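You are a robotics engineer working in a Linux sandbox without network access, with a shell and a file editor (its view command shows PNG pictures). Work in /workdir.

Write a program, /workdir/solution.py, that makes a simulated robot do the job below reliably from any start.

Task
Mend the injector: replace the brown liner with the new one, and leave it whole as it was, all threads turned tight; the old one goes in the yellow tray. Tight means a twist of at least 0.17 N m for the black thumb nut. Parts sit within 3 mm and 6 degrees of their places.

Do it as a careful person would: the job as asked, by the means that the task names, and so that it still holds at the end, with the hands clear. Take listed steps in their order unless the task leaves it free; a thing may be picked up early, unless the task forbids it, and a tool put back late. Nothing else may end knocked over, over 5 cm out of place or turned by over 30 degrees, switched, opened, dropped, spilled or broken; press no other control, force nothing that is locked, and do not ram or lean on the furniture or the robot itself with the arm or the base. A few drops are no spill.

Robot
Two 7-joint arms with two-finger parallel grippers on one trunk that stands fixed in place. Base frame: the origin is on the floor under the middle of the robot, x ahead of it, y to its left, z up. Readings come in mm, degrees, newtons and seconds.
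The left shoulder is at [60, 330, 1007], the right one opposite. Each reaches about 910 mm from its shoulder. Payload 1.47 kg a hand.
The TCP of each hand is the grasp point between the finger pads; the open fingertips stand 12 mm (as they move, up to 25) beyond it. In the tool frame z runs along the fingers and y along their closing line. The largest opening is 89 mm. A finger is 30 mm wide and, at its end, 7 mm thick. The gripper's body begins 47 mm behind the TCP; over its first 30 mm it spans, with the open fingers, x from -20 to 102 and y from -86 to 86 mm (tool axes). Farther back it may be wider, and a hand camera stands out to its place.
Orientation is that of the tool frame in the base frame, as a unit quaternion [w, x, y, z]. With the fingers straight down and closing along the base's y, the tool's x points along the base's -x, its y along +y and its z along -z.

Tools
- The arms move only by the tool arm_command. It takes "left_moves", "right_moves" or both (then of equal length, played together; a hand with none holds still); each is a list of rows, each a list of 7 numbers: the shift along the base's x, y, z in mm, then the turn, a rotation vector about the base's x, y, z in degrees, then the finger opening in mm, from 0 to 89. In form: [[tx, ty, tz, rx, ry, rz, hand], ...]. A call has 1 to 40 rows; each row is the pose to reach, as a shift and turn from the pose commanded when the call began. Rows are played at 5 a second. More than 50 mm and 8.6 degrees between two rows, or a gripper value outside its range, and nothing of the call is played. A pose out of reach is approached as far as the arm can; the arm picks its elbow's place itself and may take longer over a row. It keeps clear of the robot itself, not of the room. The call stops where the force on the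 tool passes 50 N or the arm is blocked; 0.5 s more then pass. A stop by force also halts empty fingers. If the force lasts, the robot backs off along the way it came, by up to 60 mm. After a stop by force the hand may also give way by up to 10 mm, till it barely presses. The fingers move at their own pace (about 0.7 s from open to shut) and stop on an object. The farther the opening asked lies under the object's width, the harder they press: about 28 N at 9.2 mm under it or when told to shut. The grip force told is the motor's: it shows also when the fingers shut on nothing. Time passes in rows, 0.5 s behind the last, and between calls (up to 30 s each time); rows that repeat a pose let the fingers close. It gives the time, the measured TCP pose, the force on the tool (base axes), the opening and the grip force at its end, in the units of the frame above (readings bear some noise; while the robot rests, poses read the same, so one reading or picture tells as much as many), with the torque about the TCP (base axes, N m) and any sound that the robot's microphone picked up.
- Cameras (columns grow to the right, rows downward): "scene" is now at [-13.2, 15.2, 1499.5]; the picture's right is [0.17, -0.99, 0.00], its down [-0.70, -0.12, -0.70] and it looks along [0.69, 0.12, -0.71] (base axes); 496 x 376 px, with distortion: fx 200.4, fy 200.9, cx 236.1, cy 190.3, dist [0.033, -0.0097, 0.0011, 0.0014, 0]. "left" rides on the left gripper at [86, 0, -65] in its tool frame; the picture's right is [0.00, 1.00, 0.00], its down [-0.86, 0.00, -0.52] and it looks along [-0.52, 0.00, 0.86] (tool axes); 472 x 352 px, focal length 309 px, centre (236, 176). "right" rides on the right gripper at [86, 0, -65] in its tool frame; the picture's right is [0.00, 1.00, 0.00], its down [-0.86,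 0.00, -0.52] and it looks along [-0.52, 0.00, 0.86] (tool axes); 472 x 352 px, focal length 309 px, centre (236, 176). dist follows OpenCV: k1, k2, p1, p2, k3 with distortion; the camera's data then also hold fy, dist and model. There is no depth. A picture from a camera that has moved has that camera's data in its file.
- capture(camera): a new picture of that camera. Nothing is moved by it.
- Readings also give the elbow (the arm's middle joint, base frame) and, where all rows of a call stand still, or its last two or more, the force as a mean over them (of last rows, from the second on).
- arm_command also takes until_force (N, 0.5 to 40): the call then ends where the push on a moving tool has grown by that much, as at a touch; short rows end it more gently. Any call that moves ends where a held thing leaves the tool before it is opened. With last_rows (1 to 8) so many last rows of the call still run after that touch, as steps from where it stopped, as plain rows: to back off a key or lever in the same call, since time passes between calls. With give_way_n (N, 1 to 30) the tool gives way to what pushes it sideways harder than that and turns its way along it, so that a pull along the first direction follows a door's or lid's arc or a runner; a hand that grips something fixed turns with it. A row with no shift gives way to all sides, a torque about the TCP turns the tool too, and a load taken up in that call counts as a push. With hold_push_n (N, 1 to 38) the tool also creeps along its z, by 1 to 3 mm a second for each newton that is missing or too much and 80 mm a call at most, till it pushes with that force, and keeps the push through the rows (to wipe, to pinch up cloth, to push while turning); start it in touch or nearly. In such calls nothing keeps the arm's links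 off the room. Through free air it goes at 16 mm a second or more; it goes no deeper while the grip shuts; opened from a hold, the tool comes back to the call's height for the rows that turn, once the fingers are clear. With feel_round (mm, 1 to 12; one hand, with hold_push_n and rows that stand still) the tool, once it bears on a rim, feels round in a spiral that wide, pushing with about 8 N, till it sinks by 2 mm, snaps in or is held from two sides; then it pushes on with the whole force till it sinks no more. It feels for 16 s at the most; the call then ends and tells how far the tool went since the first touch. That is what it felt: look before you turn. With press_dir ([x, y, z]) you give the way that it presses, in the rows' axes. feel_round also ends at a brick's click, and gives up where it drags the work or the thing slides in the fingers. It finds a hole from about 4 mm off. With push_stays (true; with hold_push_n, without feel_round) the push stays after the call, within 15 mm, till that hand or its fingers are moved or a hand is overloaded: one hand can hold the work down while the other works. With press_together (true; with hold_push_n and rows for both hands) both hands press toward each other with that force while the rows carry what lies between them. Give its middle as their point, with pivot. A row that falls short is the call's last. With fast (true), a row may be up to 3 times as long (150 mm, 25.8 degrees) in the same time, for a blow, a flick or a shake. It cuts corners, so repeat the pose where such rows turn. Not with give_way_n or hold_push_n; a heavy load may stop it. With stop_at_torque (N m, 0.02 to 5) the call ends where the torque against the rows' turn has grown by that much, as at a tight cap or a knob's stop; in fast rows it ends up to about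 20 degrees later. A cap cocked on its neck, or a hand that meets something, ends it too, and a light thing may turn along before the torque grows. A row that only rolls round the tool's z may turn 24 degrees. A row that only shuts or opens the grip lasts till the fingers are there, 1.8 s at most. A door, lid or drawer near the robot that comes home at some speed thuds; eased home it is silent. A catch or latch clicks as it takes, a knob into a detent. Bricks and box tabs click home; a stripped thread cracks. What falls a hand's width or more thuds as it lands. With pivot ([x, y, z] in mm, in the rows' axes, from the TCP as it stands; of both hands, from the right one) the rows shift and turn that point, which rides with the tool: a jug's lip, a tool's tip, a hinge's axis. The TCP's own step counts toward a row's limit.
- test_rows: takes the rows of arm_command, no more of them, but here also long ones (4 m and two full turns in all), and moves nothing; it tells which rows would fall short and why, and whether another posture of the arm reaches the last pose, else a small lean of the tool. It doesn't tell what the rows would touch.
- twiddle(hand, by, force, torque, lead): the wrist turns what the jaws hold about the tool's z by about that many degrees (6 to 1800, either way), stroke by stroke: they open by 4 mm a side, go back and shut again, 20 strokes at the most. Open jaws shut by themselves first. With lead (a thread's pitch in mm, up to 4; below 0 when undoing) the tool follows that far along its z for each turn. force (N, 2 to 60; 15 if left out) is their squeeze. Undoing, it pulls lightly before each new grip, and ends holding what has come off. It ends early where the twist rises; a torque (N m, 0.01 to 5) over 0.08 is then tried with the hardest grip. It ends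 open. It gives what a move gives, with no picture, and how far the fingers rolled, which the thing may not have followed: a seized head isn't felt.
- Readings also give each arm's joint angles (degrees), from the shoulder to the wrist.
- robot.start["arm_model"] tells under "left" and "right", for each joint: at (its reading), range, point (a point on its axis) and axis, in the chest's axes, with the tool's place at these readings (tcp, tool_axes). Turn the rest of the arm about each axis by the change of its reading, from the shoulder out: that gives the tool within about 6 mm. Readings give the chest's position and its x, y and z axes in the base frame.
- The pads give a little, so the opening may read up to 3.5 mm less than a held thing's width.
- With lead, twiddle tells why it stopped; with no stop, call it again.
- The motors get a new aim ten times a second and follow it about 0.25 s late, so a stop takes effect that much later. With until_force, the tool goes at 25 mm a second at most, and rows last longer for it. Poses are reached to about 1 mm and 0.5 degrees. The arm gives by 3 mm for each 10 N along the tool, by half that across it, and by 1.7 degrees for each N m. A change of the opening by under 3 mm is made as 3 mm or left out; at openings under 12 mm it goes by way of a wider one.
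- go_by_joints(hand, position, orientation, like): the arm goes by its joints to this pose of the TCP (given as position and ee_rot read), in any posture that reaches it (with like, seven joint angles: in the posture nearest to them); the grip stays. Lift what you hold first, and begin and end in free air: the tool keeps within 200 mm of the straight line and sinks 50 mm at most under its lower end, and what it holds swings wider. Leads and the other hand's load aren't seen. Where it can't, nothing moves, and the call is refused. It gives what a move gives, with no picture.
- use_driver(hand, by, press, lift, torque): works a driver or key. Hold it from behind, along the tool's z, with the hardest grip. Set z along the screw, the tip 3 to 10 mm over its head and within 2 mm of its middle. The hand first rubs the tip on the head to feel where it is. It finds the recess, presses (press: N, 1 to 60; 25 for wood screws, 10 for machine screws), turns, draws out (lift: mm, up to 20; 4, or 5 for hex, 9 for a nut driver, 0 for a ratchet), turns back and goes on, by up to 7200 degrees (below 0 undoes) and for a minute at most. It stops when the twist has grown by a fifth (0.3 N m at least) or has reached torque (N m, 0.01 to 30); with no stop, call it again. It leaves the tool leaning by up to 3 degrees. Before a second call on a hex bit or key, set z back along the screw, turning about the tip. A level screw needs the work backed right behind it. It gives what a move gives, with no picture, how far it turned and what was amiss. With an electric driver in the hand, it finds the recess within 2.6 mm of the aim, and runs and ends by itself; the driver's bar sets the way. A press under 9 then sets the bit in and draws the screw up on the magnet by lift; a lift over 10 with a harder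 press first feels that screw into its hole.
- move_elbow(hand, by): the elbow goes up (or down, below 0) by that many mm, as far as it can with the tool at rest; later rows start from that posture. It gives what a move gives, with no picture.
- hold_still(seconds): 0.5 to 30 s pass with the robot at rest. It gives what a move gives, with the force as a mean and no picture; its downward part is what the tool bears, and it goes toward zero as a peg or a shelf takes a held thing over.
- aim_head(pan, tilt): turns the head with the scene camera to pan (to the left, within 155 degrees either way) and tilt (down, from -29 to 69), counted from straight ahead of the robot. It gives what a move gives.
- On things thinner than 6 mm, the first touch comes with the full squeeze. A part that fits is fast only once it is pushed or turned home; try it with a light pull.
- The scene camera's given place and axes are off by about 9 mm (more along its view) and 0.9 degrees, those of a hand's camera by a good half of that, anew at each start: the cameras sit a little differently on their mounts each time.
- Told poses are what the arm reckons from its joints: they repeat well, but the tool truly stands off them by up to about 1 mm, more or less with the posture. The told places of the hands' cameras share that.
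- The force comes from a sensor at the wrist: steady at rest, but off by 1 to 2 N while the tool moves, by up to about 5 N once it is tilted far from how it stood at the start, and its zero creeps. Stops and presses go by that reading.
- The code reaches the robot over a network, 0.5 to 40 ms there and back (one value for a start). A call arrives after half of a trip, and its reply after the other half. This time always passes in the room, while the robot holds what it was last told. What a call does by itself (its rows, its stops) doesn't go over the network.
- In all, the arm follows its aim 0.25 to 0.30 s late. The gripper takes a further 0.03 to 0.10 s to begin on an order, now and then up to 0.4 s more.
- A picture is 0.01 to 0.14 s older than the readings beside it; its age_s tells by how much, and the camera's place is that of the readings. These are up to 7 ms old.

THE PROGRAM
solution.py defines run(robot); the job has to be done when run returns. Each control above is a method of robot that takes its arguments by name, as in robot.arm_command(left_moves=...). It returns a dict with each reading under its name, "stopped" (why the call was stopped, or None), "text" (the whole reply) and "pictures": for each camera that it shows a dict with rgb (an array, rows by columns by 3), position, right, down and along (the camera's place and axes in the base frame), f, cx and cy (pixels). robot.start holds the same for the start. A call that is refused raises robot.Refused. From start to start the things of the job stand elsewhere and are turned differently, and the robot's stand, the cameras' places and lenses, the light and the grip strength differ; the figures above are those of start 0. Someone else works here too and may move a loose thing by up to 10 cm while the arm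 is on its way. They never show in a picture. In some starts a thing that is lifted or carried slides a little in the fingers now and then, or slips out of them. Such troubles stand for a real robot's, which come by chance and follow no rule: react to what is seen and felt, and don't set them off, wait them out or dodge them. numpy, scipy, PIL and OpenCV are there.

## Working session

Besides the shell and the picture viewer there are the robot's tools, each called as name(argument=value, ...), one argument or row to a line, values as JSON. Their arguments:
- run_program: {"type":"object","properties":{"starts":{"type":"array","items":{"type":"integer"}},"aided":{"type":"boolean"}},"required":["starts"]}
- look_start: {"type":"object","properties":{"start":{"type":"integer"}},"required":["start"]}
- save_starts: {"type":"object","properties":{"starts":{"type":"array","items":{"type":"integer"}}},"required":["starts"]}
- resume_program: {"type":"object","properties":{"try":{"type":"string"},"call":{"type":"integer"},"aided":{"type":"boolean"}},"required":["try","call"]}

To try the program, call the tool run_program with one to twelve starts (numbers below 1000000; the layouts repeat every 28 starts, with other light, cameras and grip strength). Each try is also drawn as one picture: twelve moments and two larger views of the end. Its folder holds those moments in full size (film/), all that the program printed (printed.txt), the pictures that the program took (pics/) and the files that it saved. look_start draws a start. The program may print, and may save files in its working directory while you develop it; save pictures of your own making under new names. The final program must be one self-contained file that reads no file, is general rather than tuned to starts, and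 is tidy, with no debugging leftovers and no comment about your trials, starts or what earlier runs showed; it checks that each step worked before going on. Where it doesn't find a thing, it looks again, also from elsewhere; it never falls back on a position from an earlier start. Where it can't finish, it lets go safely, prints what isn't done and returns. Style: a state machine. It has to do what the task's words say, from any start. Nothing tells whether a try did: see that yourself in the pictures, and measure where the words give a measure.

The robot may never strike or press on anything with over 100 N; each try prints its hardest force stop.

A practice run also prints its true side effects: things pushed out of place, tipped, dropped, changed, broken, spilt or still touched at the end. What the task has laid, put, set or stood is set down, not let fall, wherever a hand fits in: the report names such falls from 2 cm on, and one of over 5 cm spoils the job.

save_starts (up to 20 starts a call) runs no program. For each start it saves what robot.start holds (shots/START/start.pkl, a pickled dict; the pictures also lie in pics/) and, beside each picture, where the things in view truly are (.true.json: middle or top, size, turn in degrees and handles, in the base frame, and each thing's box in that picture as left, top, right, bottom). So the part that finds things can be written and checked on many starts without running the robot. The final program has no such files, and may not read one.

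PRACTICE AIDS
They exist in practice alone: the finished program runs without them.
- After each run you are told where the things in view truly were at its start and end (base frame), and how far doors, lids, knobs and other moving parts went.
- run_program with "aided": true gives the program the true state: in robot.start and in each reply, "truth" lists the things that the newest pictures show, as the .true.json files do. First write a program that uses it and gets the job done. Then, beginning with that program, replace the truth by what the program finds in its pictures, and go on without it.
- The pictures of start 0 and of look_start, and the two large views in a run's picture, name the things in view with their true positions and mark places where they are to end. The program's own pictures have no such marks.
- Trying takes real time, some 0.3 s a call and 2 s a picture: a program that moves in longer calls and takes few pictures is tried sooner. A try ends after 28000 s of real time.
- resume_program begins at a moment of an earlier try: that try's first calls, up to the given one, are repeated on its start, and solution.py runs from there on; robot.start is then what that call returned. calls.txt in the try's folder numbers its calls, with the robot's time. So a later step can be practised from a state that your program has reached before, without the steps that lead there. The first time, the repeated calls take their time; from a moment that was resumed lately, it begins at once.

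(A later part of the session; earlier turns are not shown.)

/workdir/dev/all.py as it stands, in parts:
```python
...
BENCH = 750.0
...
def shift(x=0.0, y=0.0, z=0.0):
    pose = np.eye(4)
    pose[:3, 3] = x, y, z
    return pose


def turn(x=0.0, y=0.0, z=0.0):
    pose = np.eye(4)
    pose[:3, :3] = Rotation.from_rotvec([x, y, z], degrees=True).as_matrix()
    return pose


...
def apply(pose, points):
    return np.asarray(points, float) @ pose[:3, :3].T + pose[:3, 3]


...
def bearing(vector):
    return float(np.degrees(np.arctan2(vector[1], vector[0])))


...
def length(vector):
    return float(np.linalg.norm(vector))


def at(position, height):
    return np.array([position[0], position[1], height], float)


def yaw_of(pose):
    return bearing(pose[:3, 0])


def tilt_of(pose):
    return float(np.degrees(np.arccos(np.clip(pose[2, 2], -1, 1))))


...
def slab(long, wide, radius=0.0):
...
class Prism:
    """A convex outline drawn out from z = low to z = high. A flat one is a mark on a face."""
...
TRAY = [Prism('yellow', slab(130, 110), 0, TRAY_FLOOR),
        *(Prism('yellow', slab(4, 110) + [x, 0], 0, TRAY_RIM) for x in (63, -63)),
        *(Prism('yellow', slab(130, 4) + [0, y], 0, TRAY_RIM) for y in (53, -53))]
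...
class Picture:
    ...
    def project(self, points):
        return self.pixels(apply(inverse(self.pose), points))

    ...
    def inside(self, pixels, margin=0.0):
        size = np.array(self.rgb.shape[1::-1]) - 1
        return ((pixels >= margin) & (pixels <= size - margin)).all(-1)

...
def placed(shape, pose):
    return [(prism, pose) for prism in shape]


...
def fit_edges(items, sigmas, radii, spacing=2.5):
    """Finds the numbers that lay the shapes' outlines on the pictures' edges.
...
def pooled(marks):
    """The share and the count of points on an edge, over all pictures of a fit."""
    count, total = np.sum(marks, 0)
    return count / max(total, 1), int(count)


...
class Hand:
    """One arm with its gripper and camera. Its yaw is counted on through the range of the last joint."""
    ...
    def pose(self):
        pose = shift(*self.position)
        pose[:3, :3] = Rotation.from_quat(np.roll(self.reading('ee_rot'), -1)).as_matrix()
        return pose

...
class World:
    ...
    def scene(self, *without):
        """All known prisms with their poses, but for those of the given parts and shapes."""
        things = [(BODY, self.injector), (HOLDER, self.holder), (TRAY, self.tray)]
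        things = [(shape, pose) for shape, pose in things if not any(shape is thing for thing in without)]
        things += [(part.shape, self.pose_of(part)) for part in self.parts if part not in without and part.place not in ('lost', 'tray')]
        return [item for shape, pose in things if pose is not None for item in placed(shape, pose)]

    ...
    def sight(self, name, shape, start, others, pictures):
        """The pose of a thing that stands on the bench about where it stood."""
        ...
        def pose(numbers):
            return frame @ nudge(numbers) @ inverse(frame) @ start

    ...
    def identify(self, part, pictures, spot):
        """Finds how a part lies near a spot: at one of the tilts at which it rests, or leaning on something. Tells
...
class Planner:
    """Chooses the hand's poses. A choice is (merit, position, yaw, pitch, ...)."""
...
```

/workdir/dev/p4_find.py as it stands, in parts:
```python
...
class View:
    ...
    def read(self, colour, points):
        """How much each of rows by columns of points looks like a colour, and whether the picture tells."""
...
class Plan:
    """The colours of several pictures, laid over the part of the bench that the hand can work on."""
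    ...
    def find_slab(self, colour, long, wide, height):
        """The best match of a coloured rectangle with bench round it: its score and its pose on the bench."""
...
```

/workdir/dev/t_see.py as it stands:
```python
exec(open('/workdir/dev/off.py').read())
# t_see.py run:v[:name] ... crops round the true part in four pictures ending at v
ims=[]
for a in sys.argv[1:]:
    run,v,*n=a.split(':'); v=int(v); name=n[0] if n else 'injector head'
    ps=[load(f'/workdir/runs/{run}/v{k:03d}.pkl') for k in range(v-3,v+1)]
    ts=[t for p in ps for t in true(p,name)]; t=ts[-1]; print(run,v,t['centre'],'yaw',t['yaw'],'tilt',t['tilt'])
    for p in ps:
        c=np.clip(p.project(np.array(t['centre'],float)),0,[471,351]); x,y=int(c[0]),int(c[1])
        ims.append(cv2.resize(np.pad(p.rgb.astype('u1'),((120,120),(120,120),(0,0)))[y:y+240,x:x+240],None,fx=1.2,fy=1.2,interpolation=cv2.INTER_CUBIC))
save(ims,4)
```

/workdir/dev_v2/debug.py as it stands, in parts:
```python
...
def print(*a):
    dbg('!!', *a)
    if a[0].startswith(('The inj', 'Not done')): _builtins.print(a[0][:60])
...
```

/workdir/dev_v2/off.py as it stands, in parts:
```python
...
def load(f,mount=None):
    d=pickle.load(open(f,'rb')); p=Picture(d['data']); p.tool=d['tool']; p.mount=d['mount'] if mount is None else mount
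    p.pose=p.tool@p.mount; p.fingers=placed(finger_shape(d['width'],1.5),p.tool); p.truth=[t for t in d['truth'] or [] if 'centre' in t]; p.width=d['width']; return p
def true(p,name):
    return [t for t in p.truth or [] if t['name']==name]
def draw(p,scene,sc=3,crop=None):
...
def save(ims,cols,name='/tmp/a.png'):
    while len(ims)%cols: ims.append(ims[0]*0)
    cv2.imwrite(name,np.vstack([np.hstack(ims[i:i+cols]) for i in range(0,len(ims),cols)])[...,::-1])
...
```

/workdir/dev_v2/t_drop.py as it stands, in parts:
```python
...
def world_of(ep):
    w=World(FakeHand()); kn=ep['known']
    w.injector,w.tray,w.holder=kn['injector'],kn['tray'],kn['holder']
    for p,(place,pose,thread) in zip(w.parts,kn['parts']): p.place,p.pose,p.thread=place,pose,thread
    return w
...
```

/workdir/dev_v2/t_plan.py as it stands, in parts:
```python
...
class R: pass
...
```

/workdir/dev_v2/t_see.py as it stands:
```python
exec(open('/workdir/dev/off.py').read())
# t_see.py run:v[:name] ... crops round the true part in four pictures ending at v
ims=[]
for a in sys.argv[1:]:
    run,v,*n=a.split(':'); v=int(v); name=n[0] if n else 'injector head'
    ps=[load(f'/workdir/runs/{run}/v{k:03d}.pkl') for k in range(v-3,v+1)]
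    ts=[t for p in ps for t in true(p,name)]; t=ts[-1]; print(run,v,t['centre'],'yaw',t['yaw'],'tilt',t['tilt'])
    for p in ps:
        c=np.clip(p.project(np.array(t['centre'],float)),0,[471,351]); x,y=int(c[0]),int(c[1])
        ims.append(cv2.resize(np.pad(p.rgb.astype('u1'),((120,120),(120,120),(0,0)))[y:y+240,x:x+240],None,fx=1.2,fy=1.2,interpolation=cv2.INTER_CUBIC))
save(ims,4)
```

```bash
cd /workdir/dev; grep -n "tray" /workdir/runs/024_start97/log.txt | head -12 | cut -c1-150; grep -n "the tray" /workdir/runs/023_start97/log.txt /workdir/runs/020_*/log.txt /workdir/runs/024_*/log.txt | grep -v 024_start97 | awk '{print $(NF-1) "/" $NF}' | tr '\n' ' '; echo; grep -v " fit \|head lost" /workdir/runs/024_start99/log.txt | tail -42 | cut -c1-130; for s in 61 70 94; do grep -n "thud\|sound" /workdir/runs/024_start$s/trace.txt | tail -2 | cut -c1-330; done
```

```text
5:[24 25s v10] injector [608.2  43.4 750. ] 65.58 tray 0.72 [ 580. -238.  750.] holder 0.73 [582. 202. 750.]
32:[121 271s v17] again tray 0.66 [-10.  12.   0.] -88.0
33:[121 271s v17] the tray [-20.1 -10.1  -3.4] 0.64 83
117:[138 311s v25] again tray 0.73 [26.2  6.4  0. ] -0.61
118:[138 311s v25] the tray [-17.2   8.3  -0.1] 0.71 106
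138:[146 324s v29] found the second thumb nut astray [497.3 193.6 762.3] 90.0 161.71
153:[174 385s v33] again tray 0.84 [ 1.  13.8  0. ] -87.93
154:[174 385s v33] the tray [-0.2 -0.7 -0.7] 0.37 209
191:[210 462s v40] the tray [ 5.  -2.8  0.5] 0.44 46
192:[210 462s v40] !! discard: the tray isn't where it was
196:[218 470s v44] again tray 0.83 [ 3.  13.8  0. ] -87.93
197:[218 470s v44] the tray [-2.4 -0.4 -1. ] 0.39 231
0.51/162 0.51/164 0.87/95 0.9/109 0.89/168 0.59/140 0.57/133 0.33/200 0.39/207 0.95/110 0.93/111 0.91/169 0.56/364 0.92/110 0.94/124 0.93/174 0.92/114 0.94/115 0.91/171 0.93/120 0.91/115 0.92/169 0.95/116 0.93/119 0.93/174 0.81/104 0.94/121 0.89/168 0.93/114 0.89/107 0.89/167 0.95/123 0.94/118 0.9/169 0.49/98 0.54/132 0.89/101 0.89/111 0.9/169 0.95/106 0.91/115 0.89/168 0.91/107 0.92/114 0.9/169 0.61/212 0.31/166 0.93/114 0.91/115 0.91/171 0.48/197 0.74/65 0.68/127 0.64/242 0.45/226 0.4/226 0.85/100 0.83/106 0.93/120 0.88/166 0.45/96 0.57/180 0.56/178 0.71/110 0.47/62 0.55/171 0.41/118 0.47/86 0.9/107 0.92/116 0.86/161 0.43/93 0.59/232 0.44/71 0.91/118 0.92/121 0.91/171 0.54/164 0.49/57 0.57/86 0.58/130 0.51/163 0.54/182 0.54/180 0.61/221 0.92/106 0.94/121 0.9/169 0.43/147 0.58/280 0.59/234 0.59/146 0.95/130 0.94/124 0.91/172 0.56/174 0.63/121 0.51/88 0.94/120 0.94/117 0.9/170 0.72/123 0.52/207 0.47/146 0.81/104 0.87/115 0.88/162 0.56/243 0.59/181 0.52/206 0.61/191 0.56/247 0.57/129 0.87/108 0.93/115 0.89/168 0.52/146 0.45/101 0.49/91 0.61/132 0.57/127 0.77/126 0.6/135 0.56/128 0.46/105 0.92/107 0.93/117 0.9/169 0.6/226 0.46/107 0.53/231 0.53/246 0.66/428 0.56/393 0.59/175 0.61/222 0.73/539 0.69/437 
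[121 271s v17] again injector 0.7 [0.4 0.2 0. ] 1.68
[121 271s v17] the injector [ 0.   0.4 -1.7] 0.8 823
[121 271s v17] again tray 0.73 [ 6. 12.  0.] 0.0
[121 271s v17] the tray [-0.5 15.1 -0.5] 0.59 175
[121 271s v17] again rod 0.84 [560. 274. 750.]
[129 283s v21] again injector 0.73 [-1.6 -0.1  0. ] 1.71
[129 283s v21] the injector [ 0.6 -1.6 -1.7] 0.8 861
[129 283s v21] again tray 0.74 [-2. -2.  0.] 0.0
[129 283s v21] the tray [ 1.  -1.4 -0.2] 0.61 222
[129 283s v21] again rod 0.83 [560. 272. 750.]
[137 296s v25] again injector 0.72 [-1.7 -6.2  0. ] -2.29
[137 296s v25] the injector [6.4 0.1 2.1] 0.88 462
[137 296s v25] again tray 0.87 [2.  2.2 0. ] 0.2
[137 296s v25] the tray [ 0.5  0.2 -0.6] 0.73 539
[137 296s v25] again rod 0.31 [542.  44. 750.]
[145 310s v29] again injector 0.61 [0.1 3.9 0. ] 1.92
[145 310s v29] the injector [-4.1 -0.9 -1.6] 0.93 385
[145 310s v29] again tray 0.38 [-57.5  47.9   0. ] -87.42
[145 310s v29] again rod 0.84 [560. 276. 750.]
[154 328s v33] again injector 0.4 [226.1 214.2   0. ] 77.56
[154 328s v33] again tray 0.3 [ 88.5 559.9   0. ] -87.42
[154 328s v33] again rod 0.49 [558. 274. 750.]
[162 342s v37] again injector 0.73 [-1.9 -1.8  0. ] 1.56
[162 342s v37] the injector [ 2.6 -1.1 -1.8] 0.83 681
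[162 342s v37] again tray 0.85 [-1.5 -0.1  0. ] 0.58
[162 342s v37] the tray [-0.9 -1.1 -0.4] 0.69 437
[162 342s v37] again rod 0.22 [550. -14. 750.]
[170 355s v41] again injector 0.68 [0.3 5.7 0. ] 1.75
[170 355s v41] the injector [-6.4 -1.2 -1.6] 0.91 398
[170 355s v41] again tray 0.3 [124.7 585.6   0. ] 76.44
[170 355s v41] again rod 0.91 [558. 276. 750.]
[170 355s v41] speck [680.  70. 759.] 0.59 -0.07
[178 367s v45] speck [682.  70. 766.] 0.27 -0.02
[178 367s v45] found the head astray [669.5  65.  768.2] 125.9 19.57
[187 402s v49] again injector 0.44 [22.4 24.4  0. ] 89.63
[187 402s v49] again tray 0.3 [162.7 569.6   0. ] -83.56
[187 402s v49] again rod 0.9 [558. 274. 750.]
[187 402s v49] !! search: the head isn't found where the hand can get at it
[187 402s v49] == give_up the head
[189 411s v49] == report None
[189 411s v49] !! Not done: the first thumb nut is not in its place; the second thumb nut is not in its place; the head is not in 
[189 411s v49] real time 565 s
111:112 257.4 arm 3x[ 0.  0.  0.  0.  0.  0. 12.] -> [543.5, 125.2, 902.1] w11.5 g0 F[-0.1, -0.1, -0.4] T[0.01, -0.03, 0.01] J[10, 15, 14, 110, -5, 56, -57] heard: thud, thud
294:301 660.4 arm 3x[ 0.  0.  0.  0.  0.  0. 12.] -> [567.3, 59.0, 902.2] w12.0 g0 F[0.2, -0.7, -0.2] T[0.12, 0.02, 0.0] J[42, 24, -16, 97, 8, 60, -78] heard: thud
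```

```bash
cd /workdir/dev; cat > t_room.py <<'E'
exec(open('/workdir/dev/off.py').read())
ims=[]
for a in sys.argv[1:]:
    d='/workdir/runs/'+a
    ck=pickle.load(open(sorted(glob.glob(d+'/ck*.pkl'))[0],'rb')); w=ck['world']
    print(a,'back',w['back'],'tray',w['tray'][:3,3],yaw_of(w['tray']))
    im=np.dstack([(w['room']>0)*200,(w['room']>0)*200,(w['margin']>0)*200]).astype('u1')
    im[int((w['back']-330)/2)]=255,0,0
    ims.append(np.ascontiguousarray(im[::-1,::-1]))
    for k in (0,1):
        ims.append(cv2.resize(load(d+'/v%03d.pkl'%(k+1)).rgb.astype('u1'),(380,285)))
    ims[-3:]=[np.hstack(ims[-3:])]
save(ims,1)
E
python3 t_room.py 024_start99 024_start97 024_start61; python3 - <<'E'
import pickle,glob
for d in sorted(glob.glob('/workdir/runs/02[04]_start*')+glob.glob('/workdir/runs/017_start*')):
    w=pickle.load(open(sorted(glob.glob(d+'/ck*.pkl'))[0],'rb'))['world']; print(d[-7:],int(w['back']),int(w['injector'][0,3]),end=' | ')
E
```

```text
024_start99 back 776.0 tray [ 522. -158.  750.] 144.0
024_start97 back 726.0 tray [ 580. -238.  750.] 156.0
024_start61 back 784.0 tray [ 644. -214.  750.] 8.0
_start0 898 670 | start11 807 650 | start14 879 661 | _start2 819 732 | start20 874 694 | start24 778 688 | _start5 788 550 | _start9 866 575 | start29 781 588 | start31 850 567 | start32 732 606 | start34 714 520 | start35 800 573 | start36 794 549 | start38 720 580 | start40 730 515 | start41 725 608 | start43 776 585 | start46 898 696 | start47 824 575 | start61 784 548 | start63 802 573 | start65 866 575 | start70 872 660 | start84 898 670 | start86 818 732 | start87 848 566 | start90 712 519 | start92 790 549 | start94 718 582 | start97 726 608 | start99 776 585 | 
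```

View /tmp/a.png

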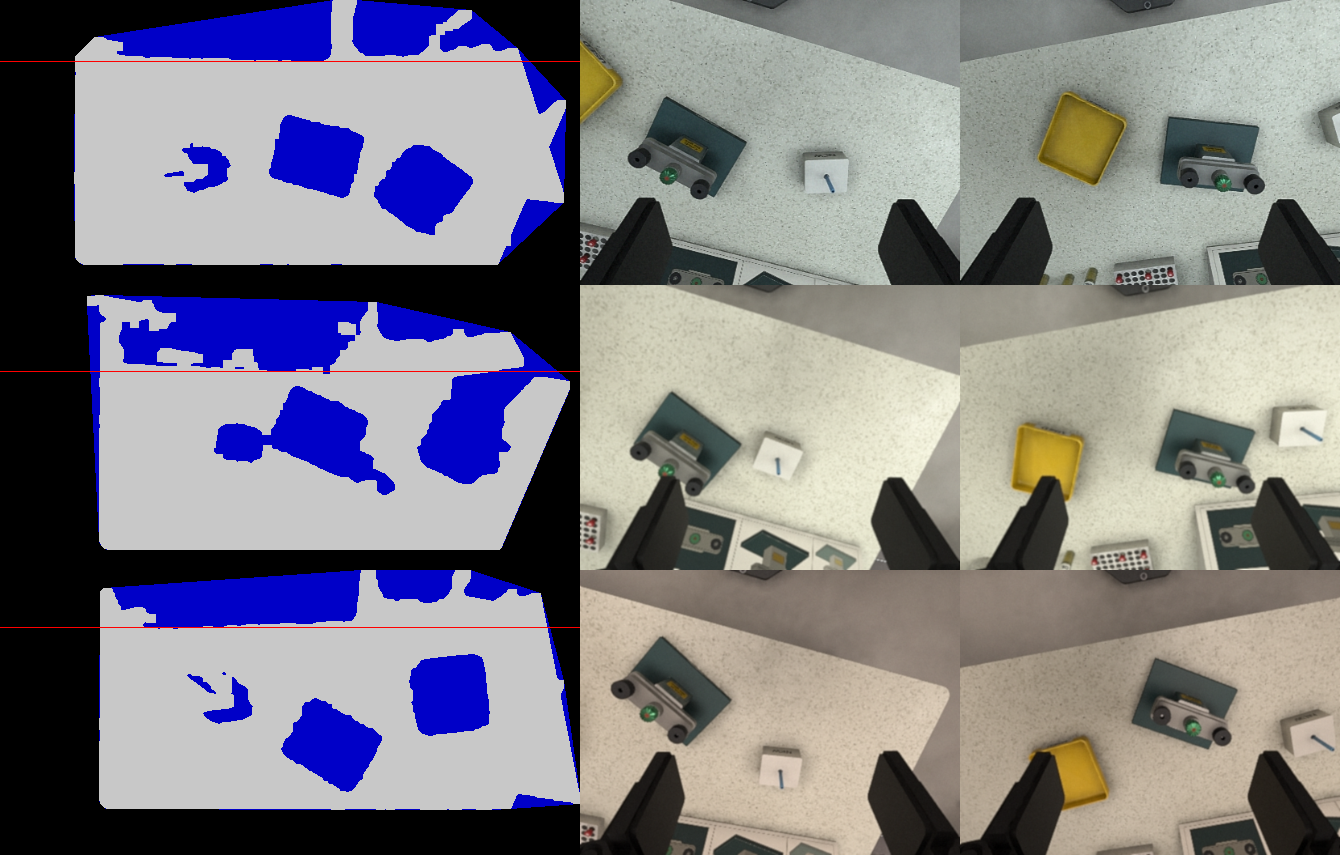

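```bash
cd /workdir/dev; for s in 61 94 70; do n=$(grep "DROP" /workdir/runs/024_start$s/log.txt | tail -1 | sed 's/\[\([0-9]*\) .*/\1/'); awk -v n=$n '$1>=n-2 && $1<=n+3' /workdir/runs/024_start$s/trace.txt | cut -c1-230; echo; done; python3 - <<'E'
import pickle,glob
for s,v0 in ((61,13),(94,54),(70,81)):
    for v in range(v0,v0+9):
        d=pickle.load(open(f'/workdir/runs/024_start{s}/v{v:03d}.pkl','rb'))
        print(s,v,round(d['clock']),[(t['centre'],t['tilt']) for t in d['truth'] if t['name']=='injector head' and 'centre' in t],end='; ')
    print()
E
```

```text
108 248.9 arm 3x[ 0.  0.  0.  0.  0.  0. 12.] -> [549.0, 16.3, 863.2] w22.9 g27 F[-0.1, -0.4, -0.1] T[0.09, -0.07, 0.0] J[16, 28, 20, 98, -12, 55, -80] 
109 252.1 arm 13x[ 0.  0. 29.  0.  0.  0. 12.] until_force=6.0 -> [549.0, 16.5, 892.4] w22.9 g27 F[-0.3, 0.0, -1.6] T[0.02, -0.05, 0.0] J[15, 26, 21, 96, -11, 59, -81] 
110 254.1 arm 2x[ 0.   0.   9.6  0.2  0.3  0.  12. ] -> [548.5, 16.6, 901.4] w22.9 g26 F[0.0, -0.2, -1.4] T[0.03, -0.01, 0.01] J[15, 26, 21, 95, -10, 61, -81] 
112 257.4 arm 3x[ 0.  0.  0.  0.  0.  0. 12.] -> [543.5, 125.2, 902.1] w11.5 g0 F[-0.1, -0.1, -0.4] T[0.01, -0.03, 0.01] J[10, 15, 14, 110, -5, 56, -57] heard: thud, thud
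113 258.6 arm 2x[ 0.  0.  0.  0.  0.  0. 36.] -> [543.5, 125.2, 902.1] w35.7 g0 F[-0.3, 0.0, -0.4] T[-0.01, -0.06, 0.01] J[10, 15, 14, 110, -5, 56, -57] 

297 653.5 arm 3x[ 0.  0.  0.  0.  0.  0. 12.] -> [500.9, 150.3, 786.9] w22.8 g28 F[0.2, -0.7, 0.0] T[0.08, 0.0, 0.0] J[33, 18, -10, 127, 6, 35, -154] 
298 655.0 arm 5x[ 0.  0.  8.  0.  0.  0. 12.] until_force=6.0 -> [500.8, 150.1, 794.3] w22.8 g28 F[-0.2, -0.7, -1.6] T[0.1, -0.04, -0.01] J[33, 17, -10, 127, 5, 36, -153] 
299 656.6 arm 5x[  0.    0.  107.7   0.   -0.    0.   12. ] -> [500.8, 150.6, 902.3] w22.8 g27 F[0.7, -0.4, -1.4] T[0.07, 0.09, 0.0] J[32, 6, -10, 122, 1, 53, -150] 
301 660.4 arm 3x[ 0.  0.  0.  0.  0.  0. 12.] -> [567.3, 59.0, 902.2] w12.0 g0 F[0.2, -0.7, -0.2] T[0.12, 0.02, 0.0] J[42, 24, -16, 97, 8, 60, -78] heard: thud
302 661.8 arm 2x[ 0.  0.  0.  0.  0.  0. 36.] -> [567.2, 58.9, 902.2] w36.0 g0 F[0.2, -0.6, -0.2] T[0.1, 0.02, 0.0] J[42, 24, -16, 97, 8, 60, -78] 

386 825.0 arm 3x[ 0.  0.  0.  0.  0.  0. 12.] -> [567.6, 83.4, 786.6] w21.9 g28 F[0.1, 0.5, 0.2] T[-0.05, 0.05, 0.03] J[60, 38, -38, 104, 31, 48, 102] 
387 826.5 arm 5x[ 0.  0.  8.  0.  0.  0. 12.] until_force=6.0 -> [567.3, 83.3, 795.2] w21.9 g28 F[0.7, 0.4, -1.0] T[-0.04, 0.12, 0.01] J[60, 38, -39, 104, 30, 49, 103] 
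388 828.1 arm 5x[  0.    0.  106.8  -0.    0.2  -0.   12. ] -> [567.6, 83.3, 901.7] w21.9 g28 F[0.6, 0.3, -1.2] T[-0.04, 0.1, 0.01] J[63, 28, -44, 100, 22, 61, 108] 
390 832.6 arm 3x[ 0.  0.  0.  0.  0.  0. 12.] -> [610.3, -14.2, 901.9] w11.6 g0 F[0.7, 0.4, -0.1] T[-0.05, 0.12, 0.02] J[47, 41, -23, 72, 16, 70, 28] 
391 834.0 arm 2x[ 0.  0.  0.  0.  0.  0. 36.] -> [610.3, -14.2, 901.9] w35.5 g0 F[0.7, 0.5, -0.1] T[-0.08, 0.11, 0.02] J[47, 41, -23, 72, 16, 70, 28] 

61 13 242 [([549.0, 16.0, 844.0], 0)]; 61 14 264 [([245.0, 87.0, 23.0], 147)]; 61 15 266 [([245.0, 88.0, 23.0], 147)]; 61 16 268 [([245.0, 88.0, 23.0], 147)]; 61 17 269 [([245.0, 88.0, 23.0], 147)]; 61 18 276 [([245.0, 88.0, 23.0], 147)]; 61 19 278 [([245.0, 88.0, 23.0], 147)]; 61 20 280 [([245.0, 88.0, 23.0], 147)]; 61 21 281 [([245.0, 88.0, 23.0], 147)]; 
94 54 641 [([500.0, 151.0, 768.0], 0)]; 94 55 667 [([174.0, 237.0, 13.0], 100)]; 94 56 669 [([174.0, 237.0, 13.0], 100)]; 94 57 671 [([174.0, 237.0, 13.0], 100)]; 94 58 672 [([174.0, 237.0, 13.0], 100)]; 94 59 679 [([174.0, 237.0, 13.0], 100)]; 94 60 680 [([174.0, 237.0, 13.0], 100)]; 94 61 682 [([174.0, 237.0, 13.0], 100)]; 94 62 684 [([174.0, 237.0, 13.0], 100)]; 
70 81 806 [([568.0, 84.0, 768.0], 0)]; 70 82 840 [([274.0, -179.0, 18.0], 0)]; 70 83 842 [([274.0, -179.0, 18.0], 0)]; 70 84 844 [([274.0, -179.0, 18.0], 0)]; 70 85 845 [([274.0, -179.0, 18.0], 0)]; 70 86 849 [([274.0, -179.0, 18.0], 0)]; 70 87 851 [([274.0, -179.0, 18.0], 0)]; 70 88 853 [([274.0, -179.0, 18.0], 0)]; 70 89 855 [([274.0, -179.0, 18.0], 0)]; 
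```

View /workdir/runs/024_start61/film.png

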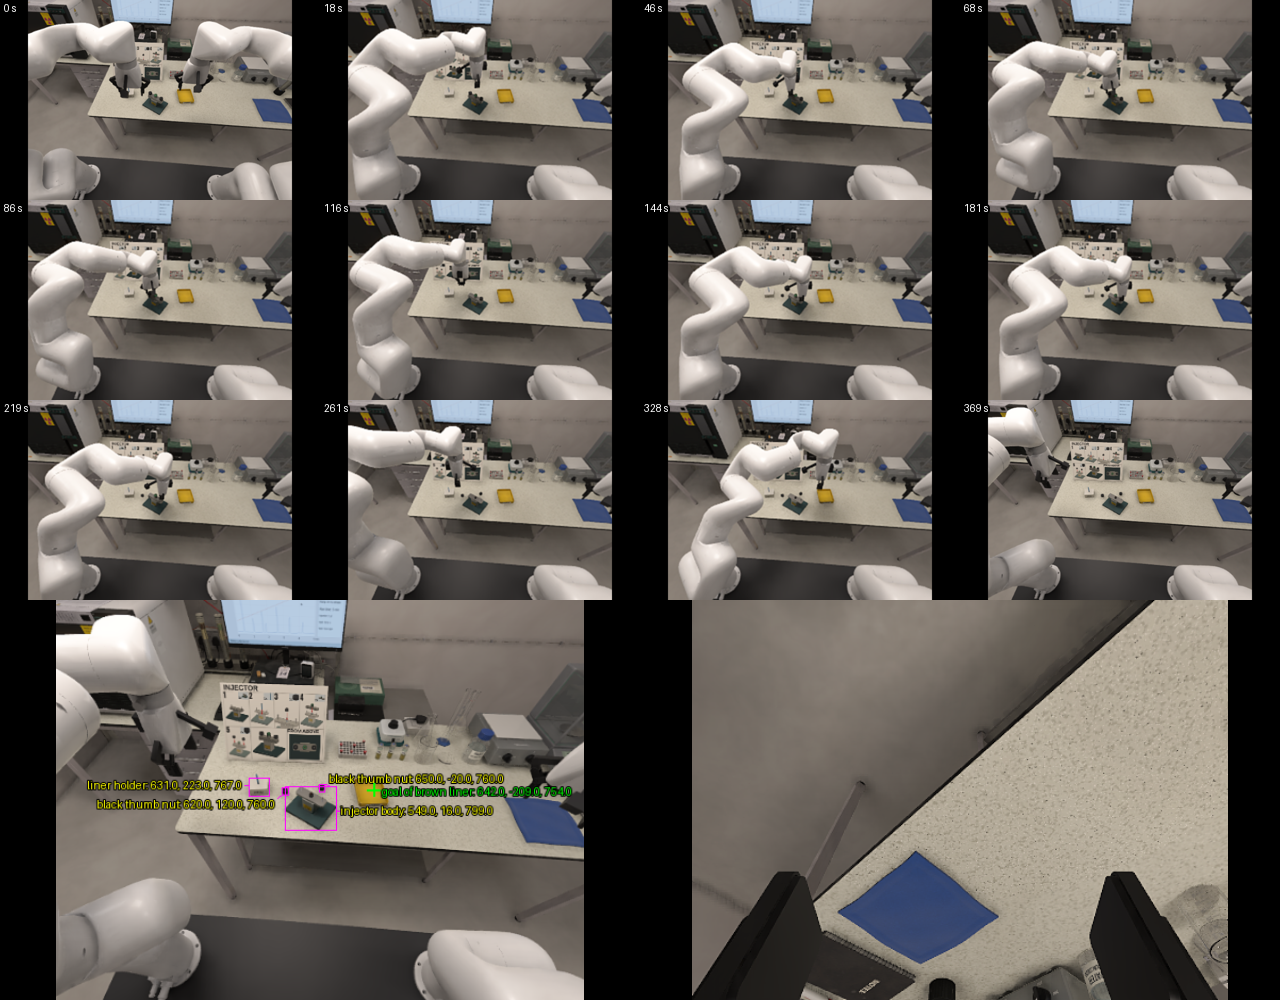

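```bash
cd /workdir/dev; python3 t_see.py 024_start99:45 023_start94:74; cat > t_lean.py <<'E'
exec(open('/workdir/dev/t_plan.py').read().rsplit("if __name__",1)[0])
exec(open('/workdir/dev/t_drop.py').read().split("\n",1)[1].rsplit("if __name__",1)[0])
dbg=lambda *a:None
def case(run,v):
    d='/workdir/runs/'+run; s=int(run.split('start')[1])
    r=R(); r.start=pickle.load(open(f'/workdir/shots/{s%28}/start.pkl','rb')); r.test_rows=lambda **k: {'text':'every row is in reach'}
    h=Hand(r,'left'); ck=pickle.load(open(sorted(glob.glob(d+'/ck*.pkl'))[0],'rb')); h.reply=ck['reply']
    kn=pickle.load(open(d+'/v%03d.pkl'%v,'rb'))['known']; w=world_of(dict(known=kn)); w.hand=h
    w.room,w.margin,w.back=(ck['world'][k] for k in('room','margin','back'))
    pics=[load(d+'/v%03d.pkl'%k) for k in range(v-3,v+1)]
    t=[t for p in pics for t in true(p,'injector head')][-1]
    return h,w,Planner(h,w),pics,t
if __name__=='__main__':
  out=[]
  for run,v,spot in (('024_start99',45,[682,70,766]),('023_start94',74,[478,62,766])):
    h,w,pl,pics,t=case(run,v); part=w.head
    print(w.identify(part,pics,np.array(spot,float)),tilt_of(part.pose),bearing(part.pose[:3,2]),apply(part.pose,part.middle),t['centre'],t['tilt'])
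    out.append((run,v,part.pose))
  pickle.dump(out,open('/workdir/tmp/lean.pkl','wb'))
E
python3 t_lean.py
```

```text
024_start99 45 [670.0, 65.0, 768.0] yaw -79.0 tilt 126
023_start94 74 [488.0, 52.0, 769.0] yaw -105.0 tilt 128
True 125.90070418585303 19.567402619210117 [669.53  65.03 768.21] [670.0, 65.0, 768.0] 126
True 127.9358267663993 154.83914690277086 [488.1   51.35 768.94] [488.0, 52.0, 769.0] 128
```

View /tmp/a.png

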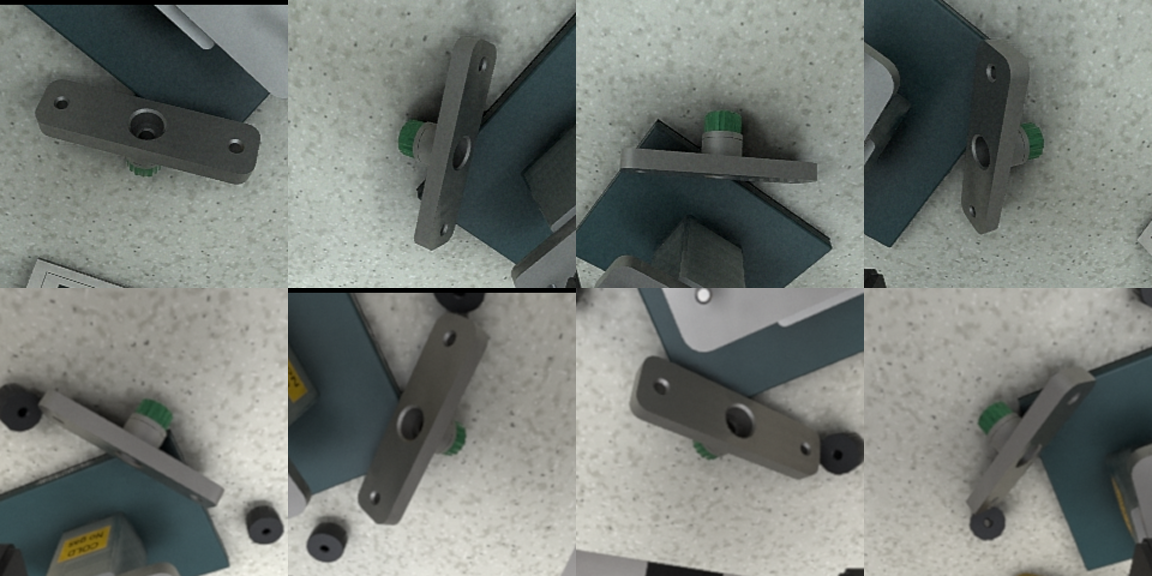

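```bash
cd /workdir/dev; cat > t_tray.py <<'E'
exec(open('/workdir/dev/t_lean.py').read().rsplit("if __name__",1)[0])
def dbg(*a): print(*a)
ims=[]
for run,v in (('024_start97',44),('024_start97',17),('024_start99',21)):
    d='/workdir/runs/'+run
    kn=pickle.load(open(d+'/v%03d.pkl'%v,'rb'))['known']; w=world_of(dict(known=kn))
    pics=[load(d+'/v%03d.pkl'%k) for k in range(v-3,v+1)]; w.hand.pose=pics[-1].tool
    t=[t for p in pics for t in true(p,'yellow tray')][-1]; T=shift(*at(t['centre'],BENCH))@turn(z=t['yaw']+90)
    score,pose=Plan(pics).find_slab('yellow',130,110,18); print(run,v,score,pose[:3,3],yaw_of(pose),'true',t['centre'],t['yaw']+90,t.get('size'))
    for start in (T,pose):
        try: print(w.sight('tray',TRAY,start,w.scene(TRAY),pics)[:3,3])
        except Trouble: pass
    ims+=[cv2.resize(draw(p,placed(TRAY,T),2),None,fx=0.45,fy=0.45,interpolation=cv2.INTER_AREA) for p in pics]
save(ims,4)
E
python3 t_tray.py
```

```text
024_start97 44 0.8259495496749878 [ 586. -240.  750.] 156.0 true [584.0, -238.0, 762.0] -25.0 [110.0, 130.0, 24.0]
tray [ 0.2  -1.39 -0.  ] 0.37966101694915255 224
tray [ 2.45  0.39 -1.02] 0.39322033898305087 232Traceback (most recent call last):
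  File "/workdir/dev/t_tray.py", line 8, in <module>
    t=[t for p in pics for t in true(p,'yellow tray')][-1]; T=shift(*at(t['centre'],BENCH))@turn(z=t['yaw']+90)
      ~~~~~~~~~~~~~~~~~~~~~~~~~~~~~~~~~~~~~~~~~~~~~~~~^^^^
IndexError: list index out of range
```

View /tmp/a.png

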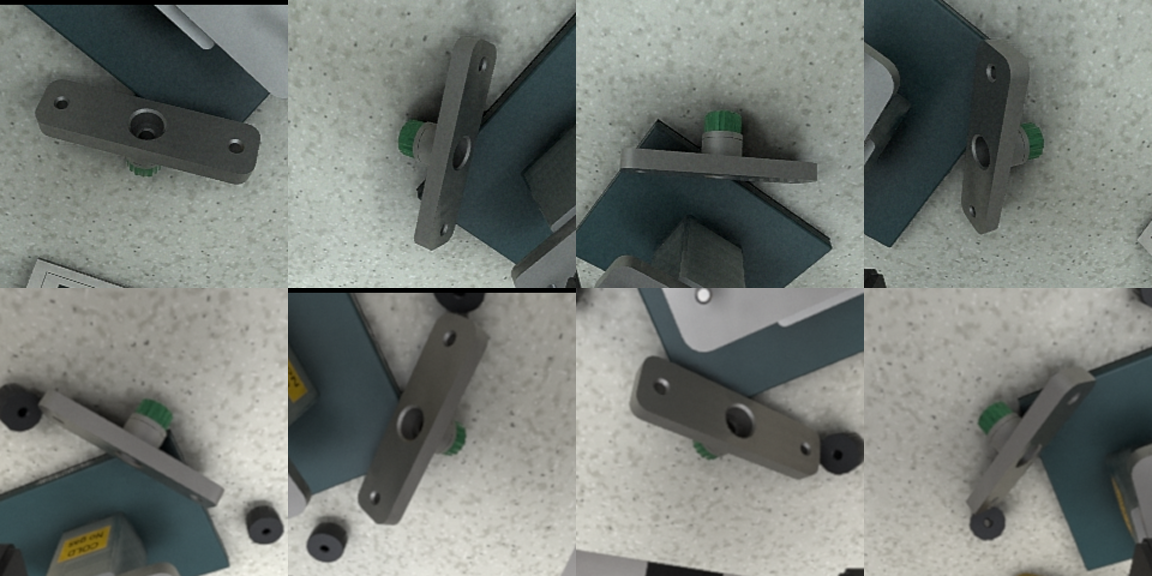

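```bash
cd /workdir/dev; cat > t_tray.py <<'E'
exec(open('/workdir/dev/t_lean.py').read().rsplit("if __name__",1)[0])
def dbg(*a): print(*a)
ims=[]
for run,v in (('024_start97',44),('024_start99',25)):
    d='/workdir/runs/'+run
    kn=pickle.load(open(d+'/v%03d.pkl'%v,'rb'))['known']; w=world_of(dict(known=kn))
    pics=[load(d+'/v%03d.pkl'%k) for k in range(v-3,v+1)]; w.hand.pose=pics[-1].tool
    t=[t for p in pics for t in true(p,'yellow tray')][-1]; T=shift(*at(t['centre'],BENCH))@turn(z=t['yaw']+90)
    for p in pics:
        c=p.project(np.array(t['centre'],float))
        if not p.inside(c,-30): continue
        x,y=np.clip(c,[90,90],[382,262]).astype(int)
        ims.append(draw(p,placed(TRAY,T),5,(x-90,y-90,x+90,y+90))[::2,::2])
save(ims[:6],3)
E
python3 t_tray.py
```

```text
(no output)
```

View /tmp/a.png

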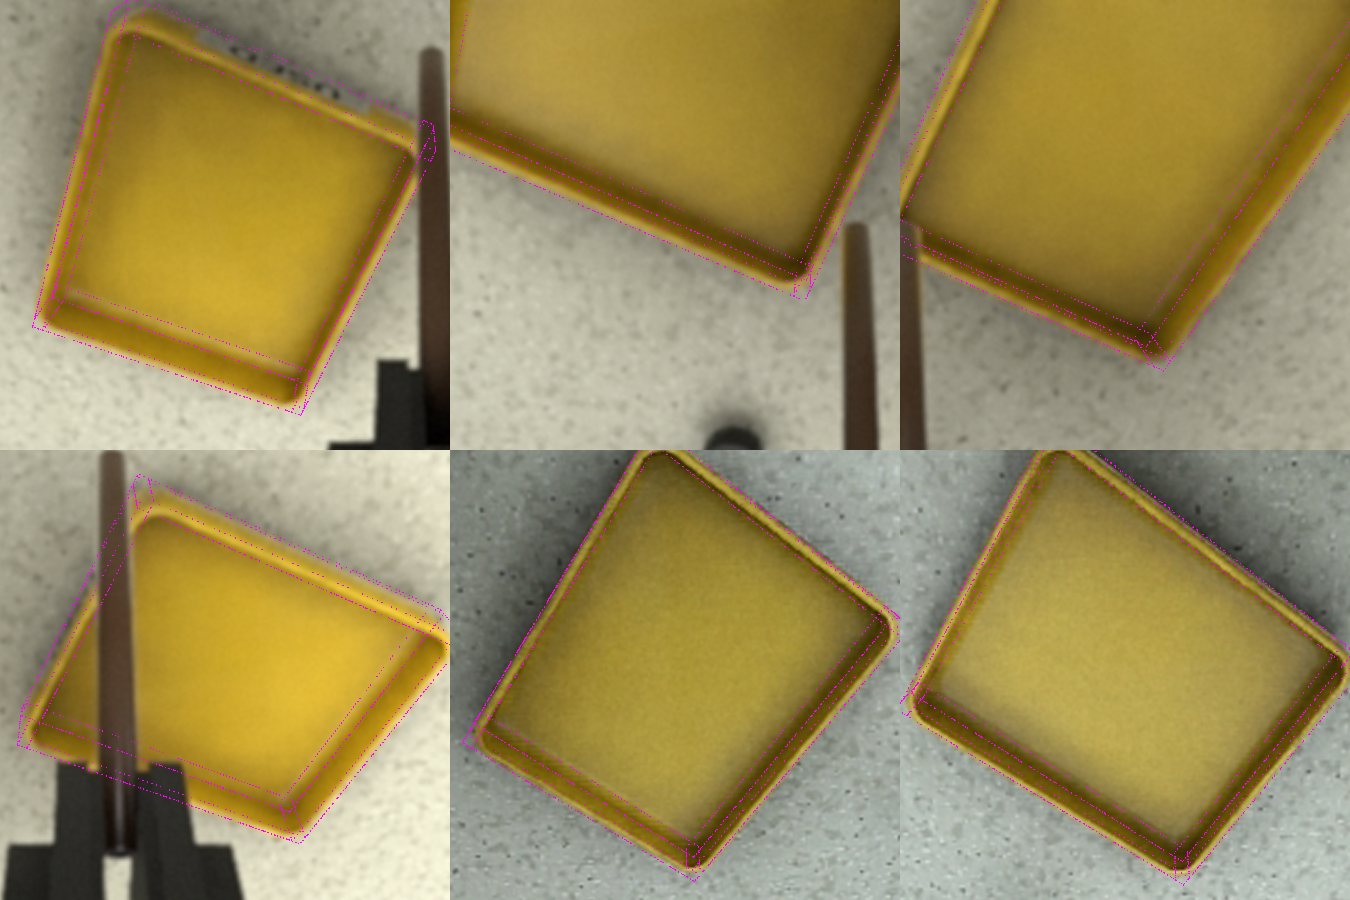

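```bash
cd /workdir/dev; cat > t_tray2.py <<'E'
exec(open('/workdir/dev/t_lean.py').read().rsplit("if __name__",1)[0])
rng=np.random.default_rng(0); cases=[]
fs=sorted(glob.glob('/workdir/runs/02[034]_start*/v0[1-9]*.pkl')); rng.shuffle(fs)
for f in fs:
    p=load(f); t=true(p,'yellow tray')
    if not t or not p.inside(p.project(np.array(t[0]['centre'],float)),30): continue
    t=t[0]; cases.append((p,shift(*at(t['centre'],BENCH))@turn(z=t['yaw']+90)))
    if len(cases)>=50: break
def rate(shape):
    out=[]
    for p,T in cases:
        n,m=fit_edges([(p,shape,[],lambda n,p=p,T=T:(p.pose,T@shift(*n[:2])@turn(z=n[2])))],[8,8,6],(3,2,2))
        out.append((pooled(m)[0],length(n[:2]),pooled(m)[1]))
    out=np.array(out); return 'mean %.2f p10 %.2f min %.2f off %.1f n %d'%(out[:,0].mean(),np.percentile(out[:,0],10),out[:,0].min(),out[:,1].mean(),out[:,2].mean())
print('now',rate(TRAY))
for grow,low,top,less in [(0,21,24,4),(0,21,24,8),(0,21,24,12),(-1,21,24,8),(1,21,24,8),(0,19,24,8),(0,22,24,8),(0,20,23,8),(0,22,25,8)]:
    print(grow,low,top,less,rate([Prism('yellow',slab(130+grow,110+grow,8),low,top),Prism('yellow',slab(130-less,110-less,8),0,low)]),flush=True)
E
python3 t_tray2.py
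```

```text
now mean 0.69 p10 0.50 min 0.37 off 2.8 n 95
0 21 24 4 mean 0.74 p10 0.53 min 0.46 off 1.9 n 98
0 21 24 8 mean 0.83 p10 0.67 min 0.54 off 1.4 n 110
0 21 24 12 mean 0.84 p10 0.69 min 0.56 off 2.1 n 110
-1 21 24 8 mean 0.84 p10 0.66 min 0.56 off 1.4 n 112
1 21 24 8 mean 0.75 p10 0.60 min 0.44 off 1.5 n 100
0 19 24 8 mean 0.83 p10 0.66 min 0.44 off 1.4 n 109
0 22 24 8 mean 0.83 p10 0.65 min 0.58 off 1.4 n 110
0 20 23 8 mean 0.86 p10 0.76 min 0.51 off 1.3 n 115
0 22 25 8 mean 0.74 p10 0.53 min 0.41 off 1.5 n 97
```

```bash
cd /workdir/dev; sed -i 's/^for grow,low,top,less in .*/for grow,low,top,less,rad in [(0,20,23,10,8),(0,20.5,23,9,8),(0,20.5,23.5,9,8),(-0.5,20.5,23.5,9,8),(-1,21,24,10,8),(0,20,22.5,9,8),(0,20.5,23,9,6),(0,20.5,23,9,10),(-1,20.5,23,10,8)]:/; s/slab(130+grow,110+grow,8)/slab(130+grow,110+grow,rad)/; s/print(grow,low,top,less,/print(grow,low,top,less,rad,/' t_tray2.py; python3 t_tray2.py; grep -n "TRAY" p*.py | grep -v TRAY_PITCH
```

```text
now mean 0.69 p10 0.50 min 0.37 off 2.8 n 95
0 20 23 10 8 mean 0.86 p10 0.74 min 0.52 off 1.5 n 114
0 20.5 23 9 8 mean 0.87 p10 0.75 min 0.51 off 1.3 n 116
0 20.5 23.5 9 8 mean 0.86 p10 0.75 min 0.53 off 1.5 n 115
-0.5 20.5 23.5 9 8 mean 0.85 p10 0.74 min 0.58 off 1.4 n 114
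-1 21 24 10 8 mean 0.84 p10 0.70 min 0.53 off 1.6 n 112
0 20 22.5 9 8 mean 0.85 p10 0.73 min 0.53 off 1.2 n 114
0 20.5 23 9 6 mean 0.84 p10 0.73 min 0.56 off 1.4 n 115
0 20.5 23 9 10 mean 0.87 p10 0.76 min 0.59 off 1.3 n 114
-1 20.5 23 10 8 mean 0.81 p10 0.64 min 0.53 off 1.4 n 108
p2_model.py:24:LINER_LENGTH, HOLDER_TOP, HOLDER_FLOOR, TRAY_FLOOR, TRAY_RIM = 78.0, 35.0, 4.0, 4.0, 24.0
p2_model.py:38:TRAY = [Prism('yellow', slab(130, 110), 0, TRAY_FLOOR),
p2_model.py:39:        *(Prism('yellow', slab(4, 110) + [x, 0], 0, TRAY_RIM) for x in (63, -63)),
p2_model.py:40:        *(Prism('yellow', slab(130, 4) + [0, y], 0, TRAY_RIM) for y in (53, -53))]
p6_world.py:91:        things = [(BODY, self.injector), (HOLDER, self.holder), (TRAY, self.tray)]
p6_world.py:122:        self.tray = self.sight('the tray', TRAY, self.tray, self.scene(TRAY), pictures)
p6_world.py:172:        floor = apply(self.tray, np.stack(np.meshgrid(np.arange(-60, 61), np.arange(-50, 51), TRAY_FLOOR + 3), -1)[:, :, 0])
p6_world.py:173:        area = Plan(pictures, placed(TRAY, self.tray)).presence(part.colour, floor, 0.5).sum()
p7_plan.py:172:                rise, body = self.rest(part, yaw, pitch, BENCH + TRAY_FLOOR + 1)
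p8_job.py:196:        over_tray = distance_to(placed(TRAY, world.tray), at(spot, BENCH + 2)) < 0
```

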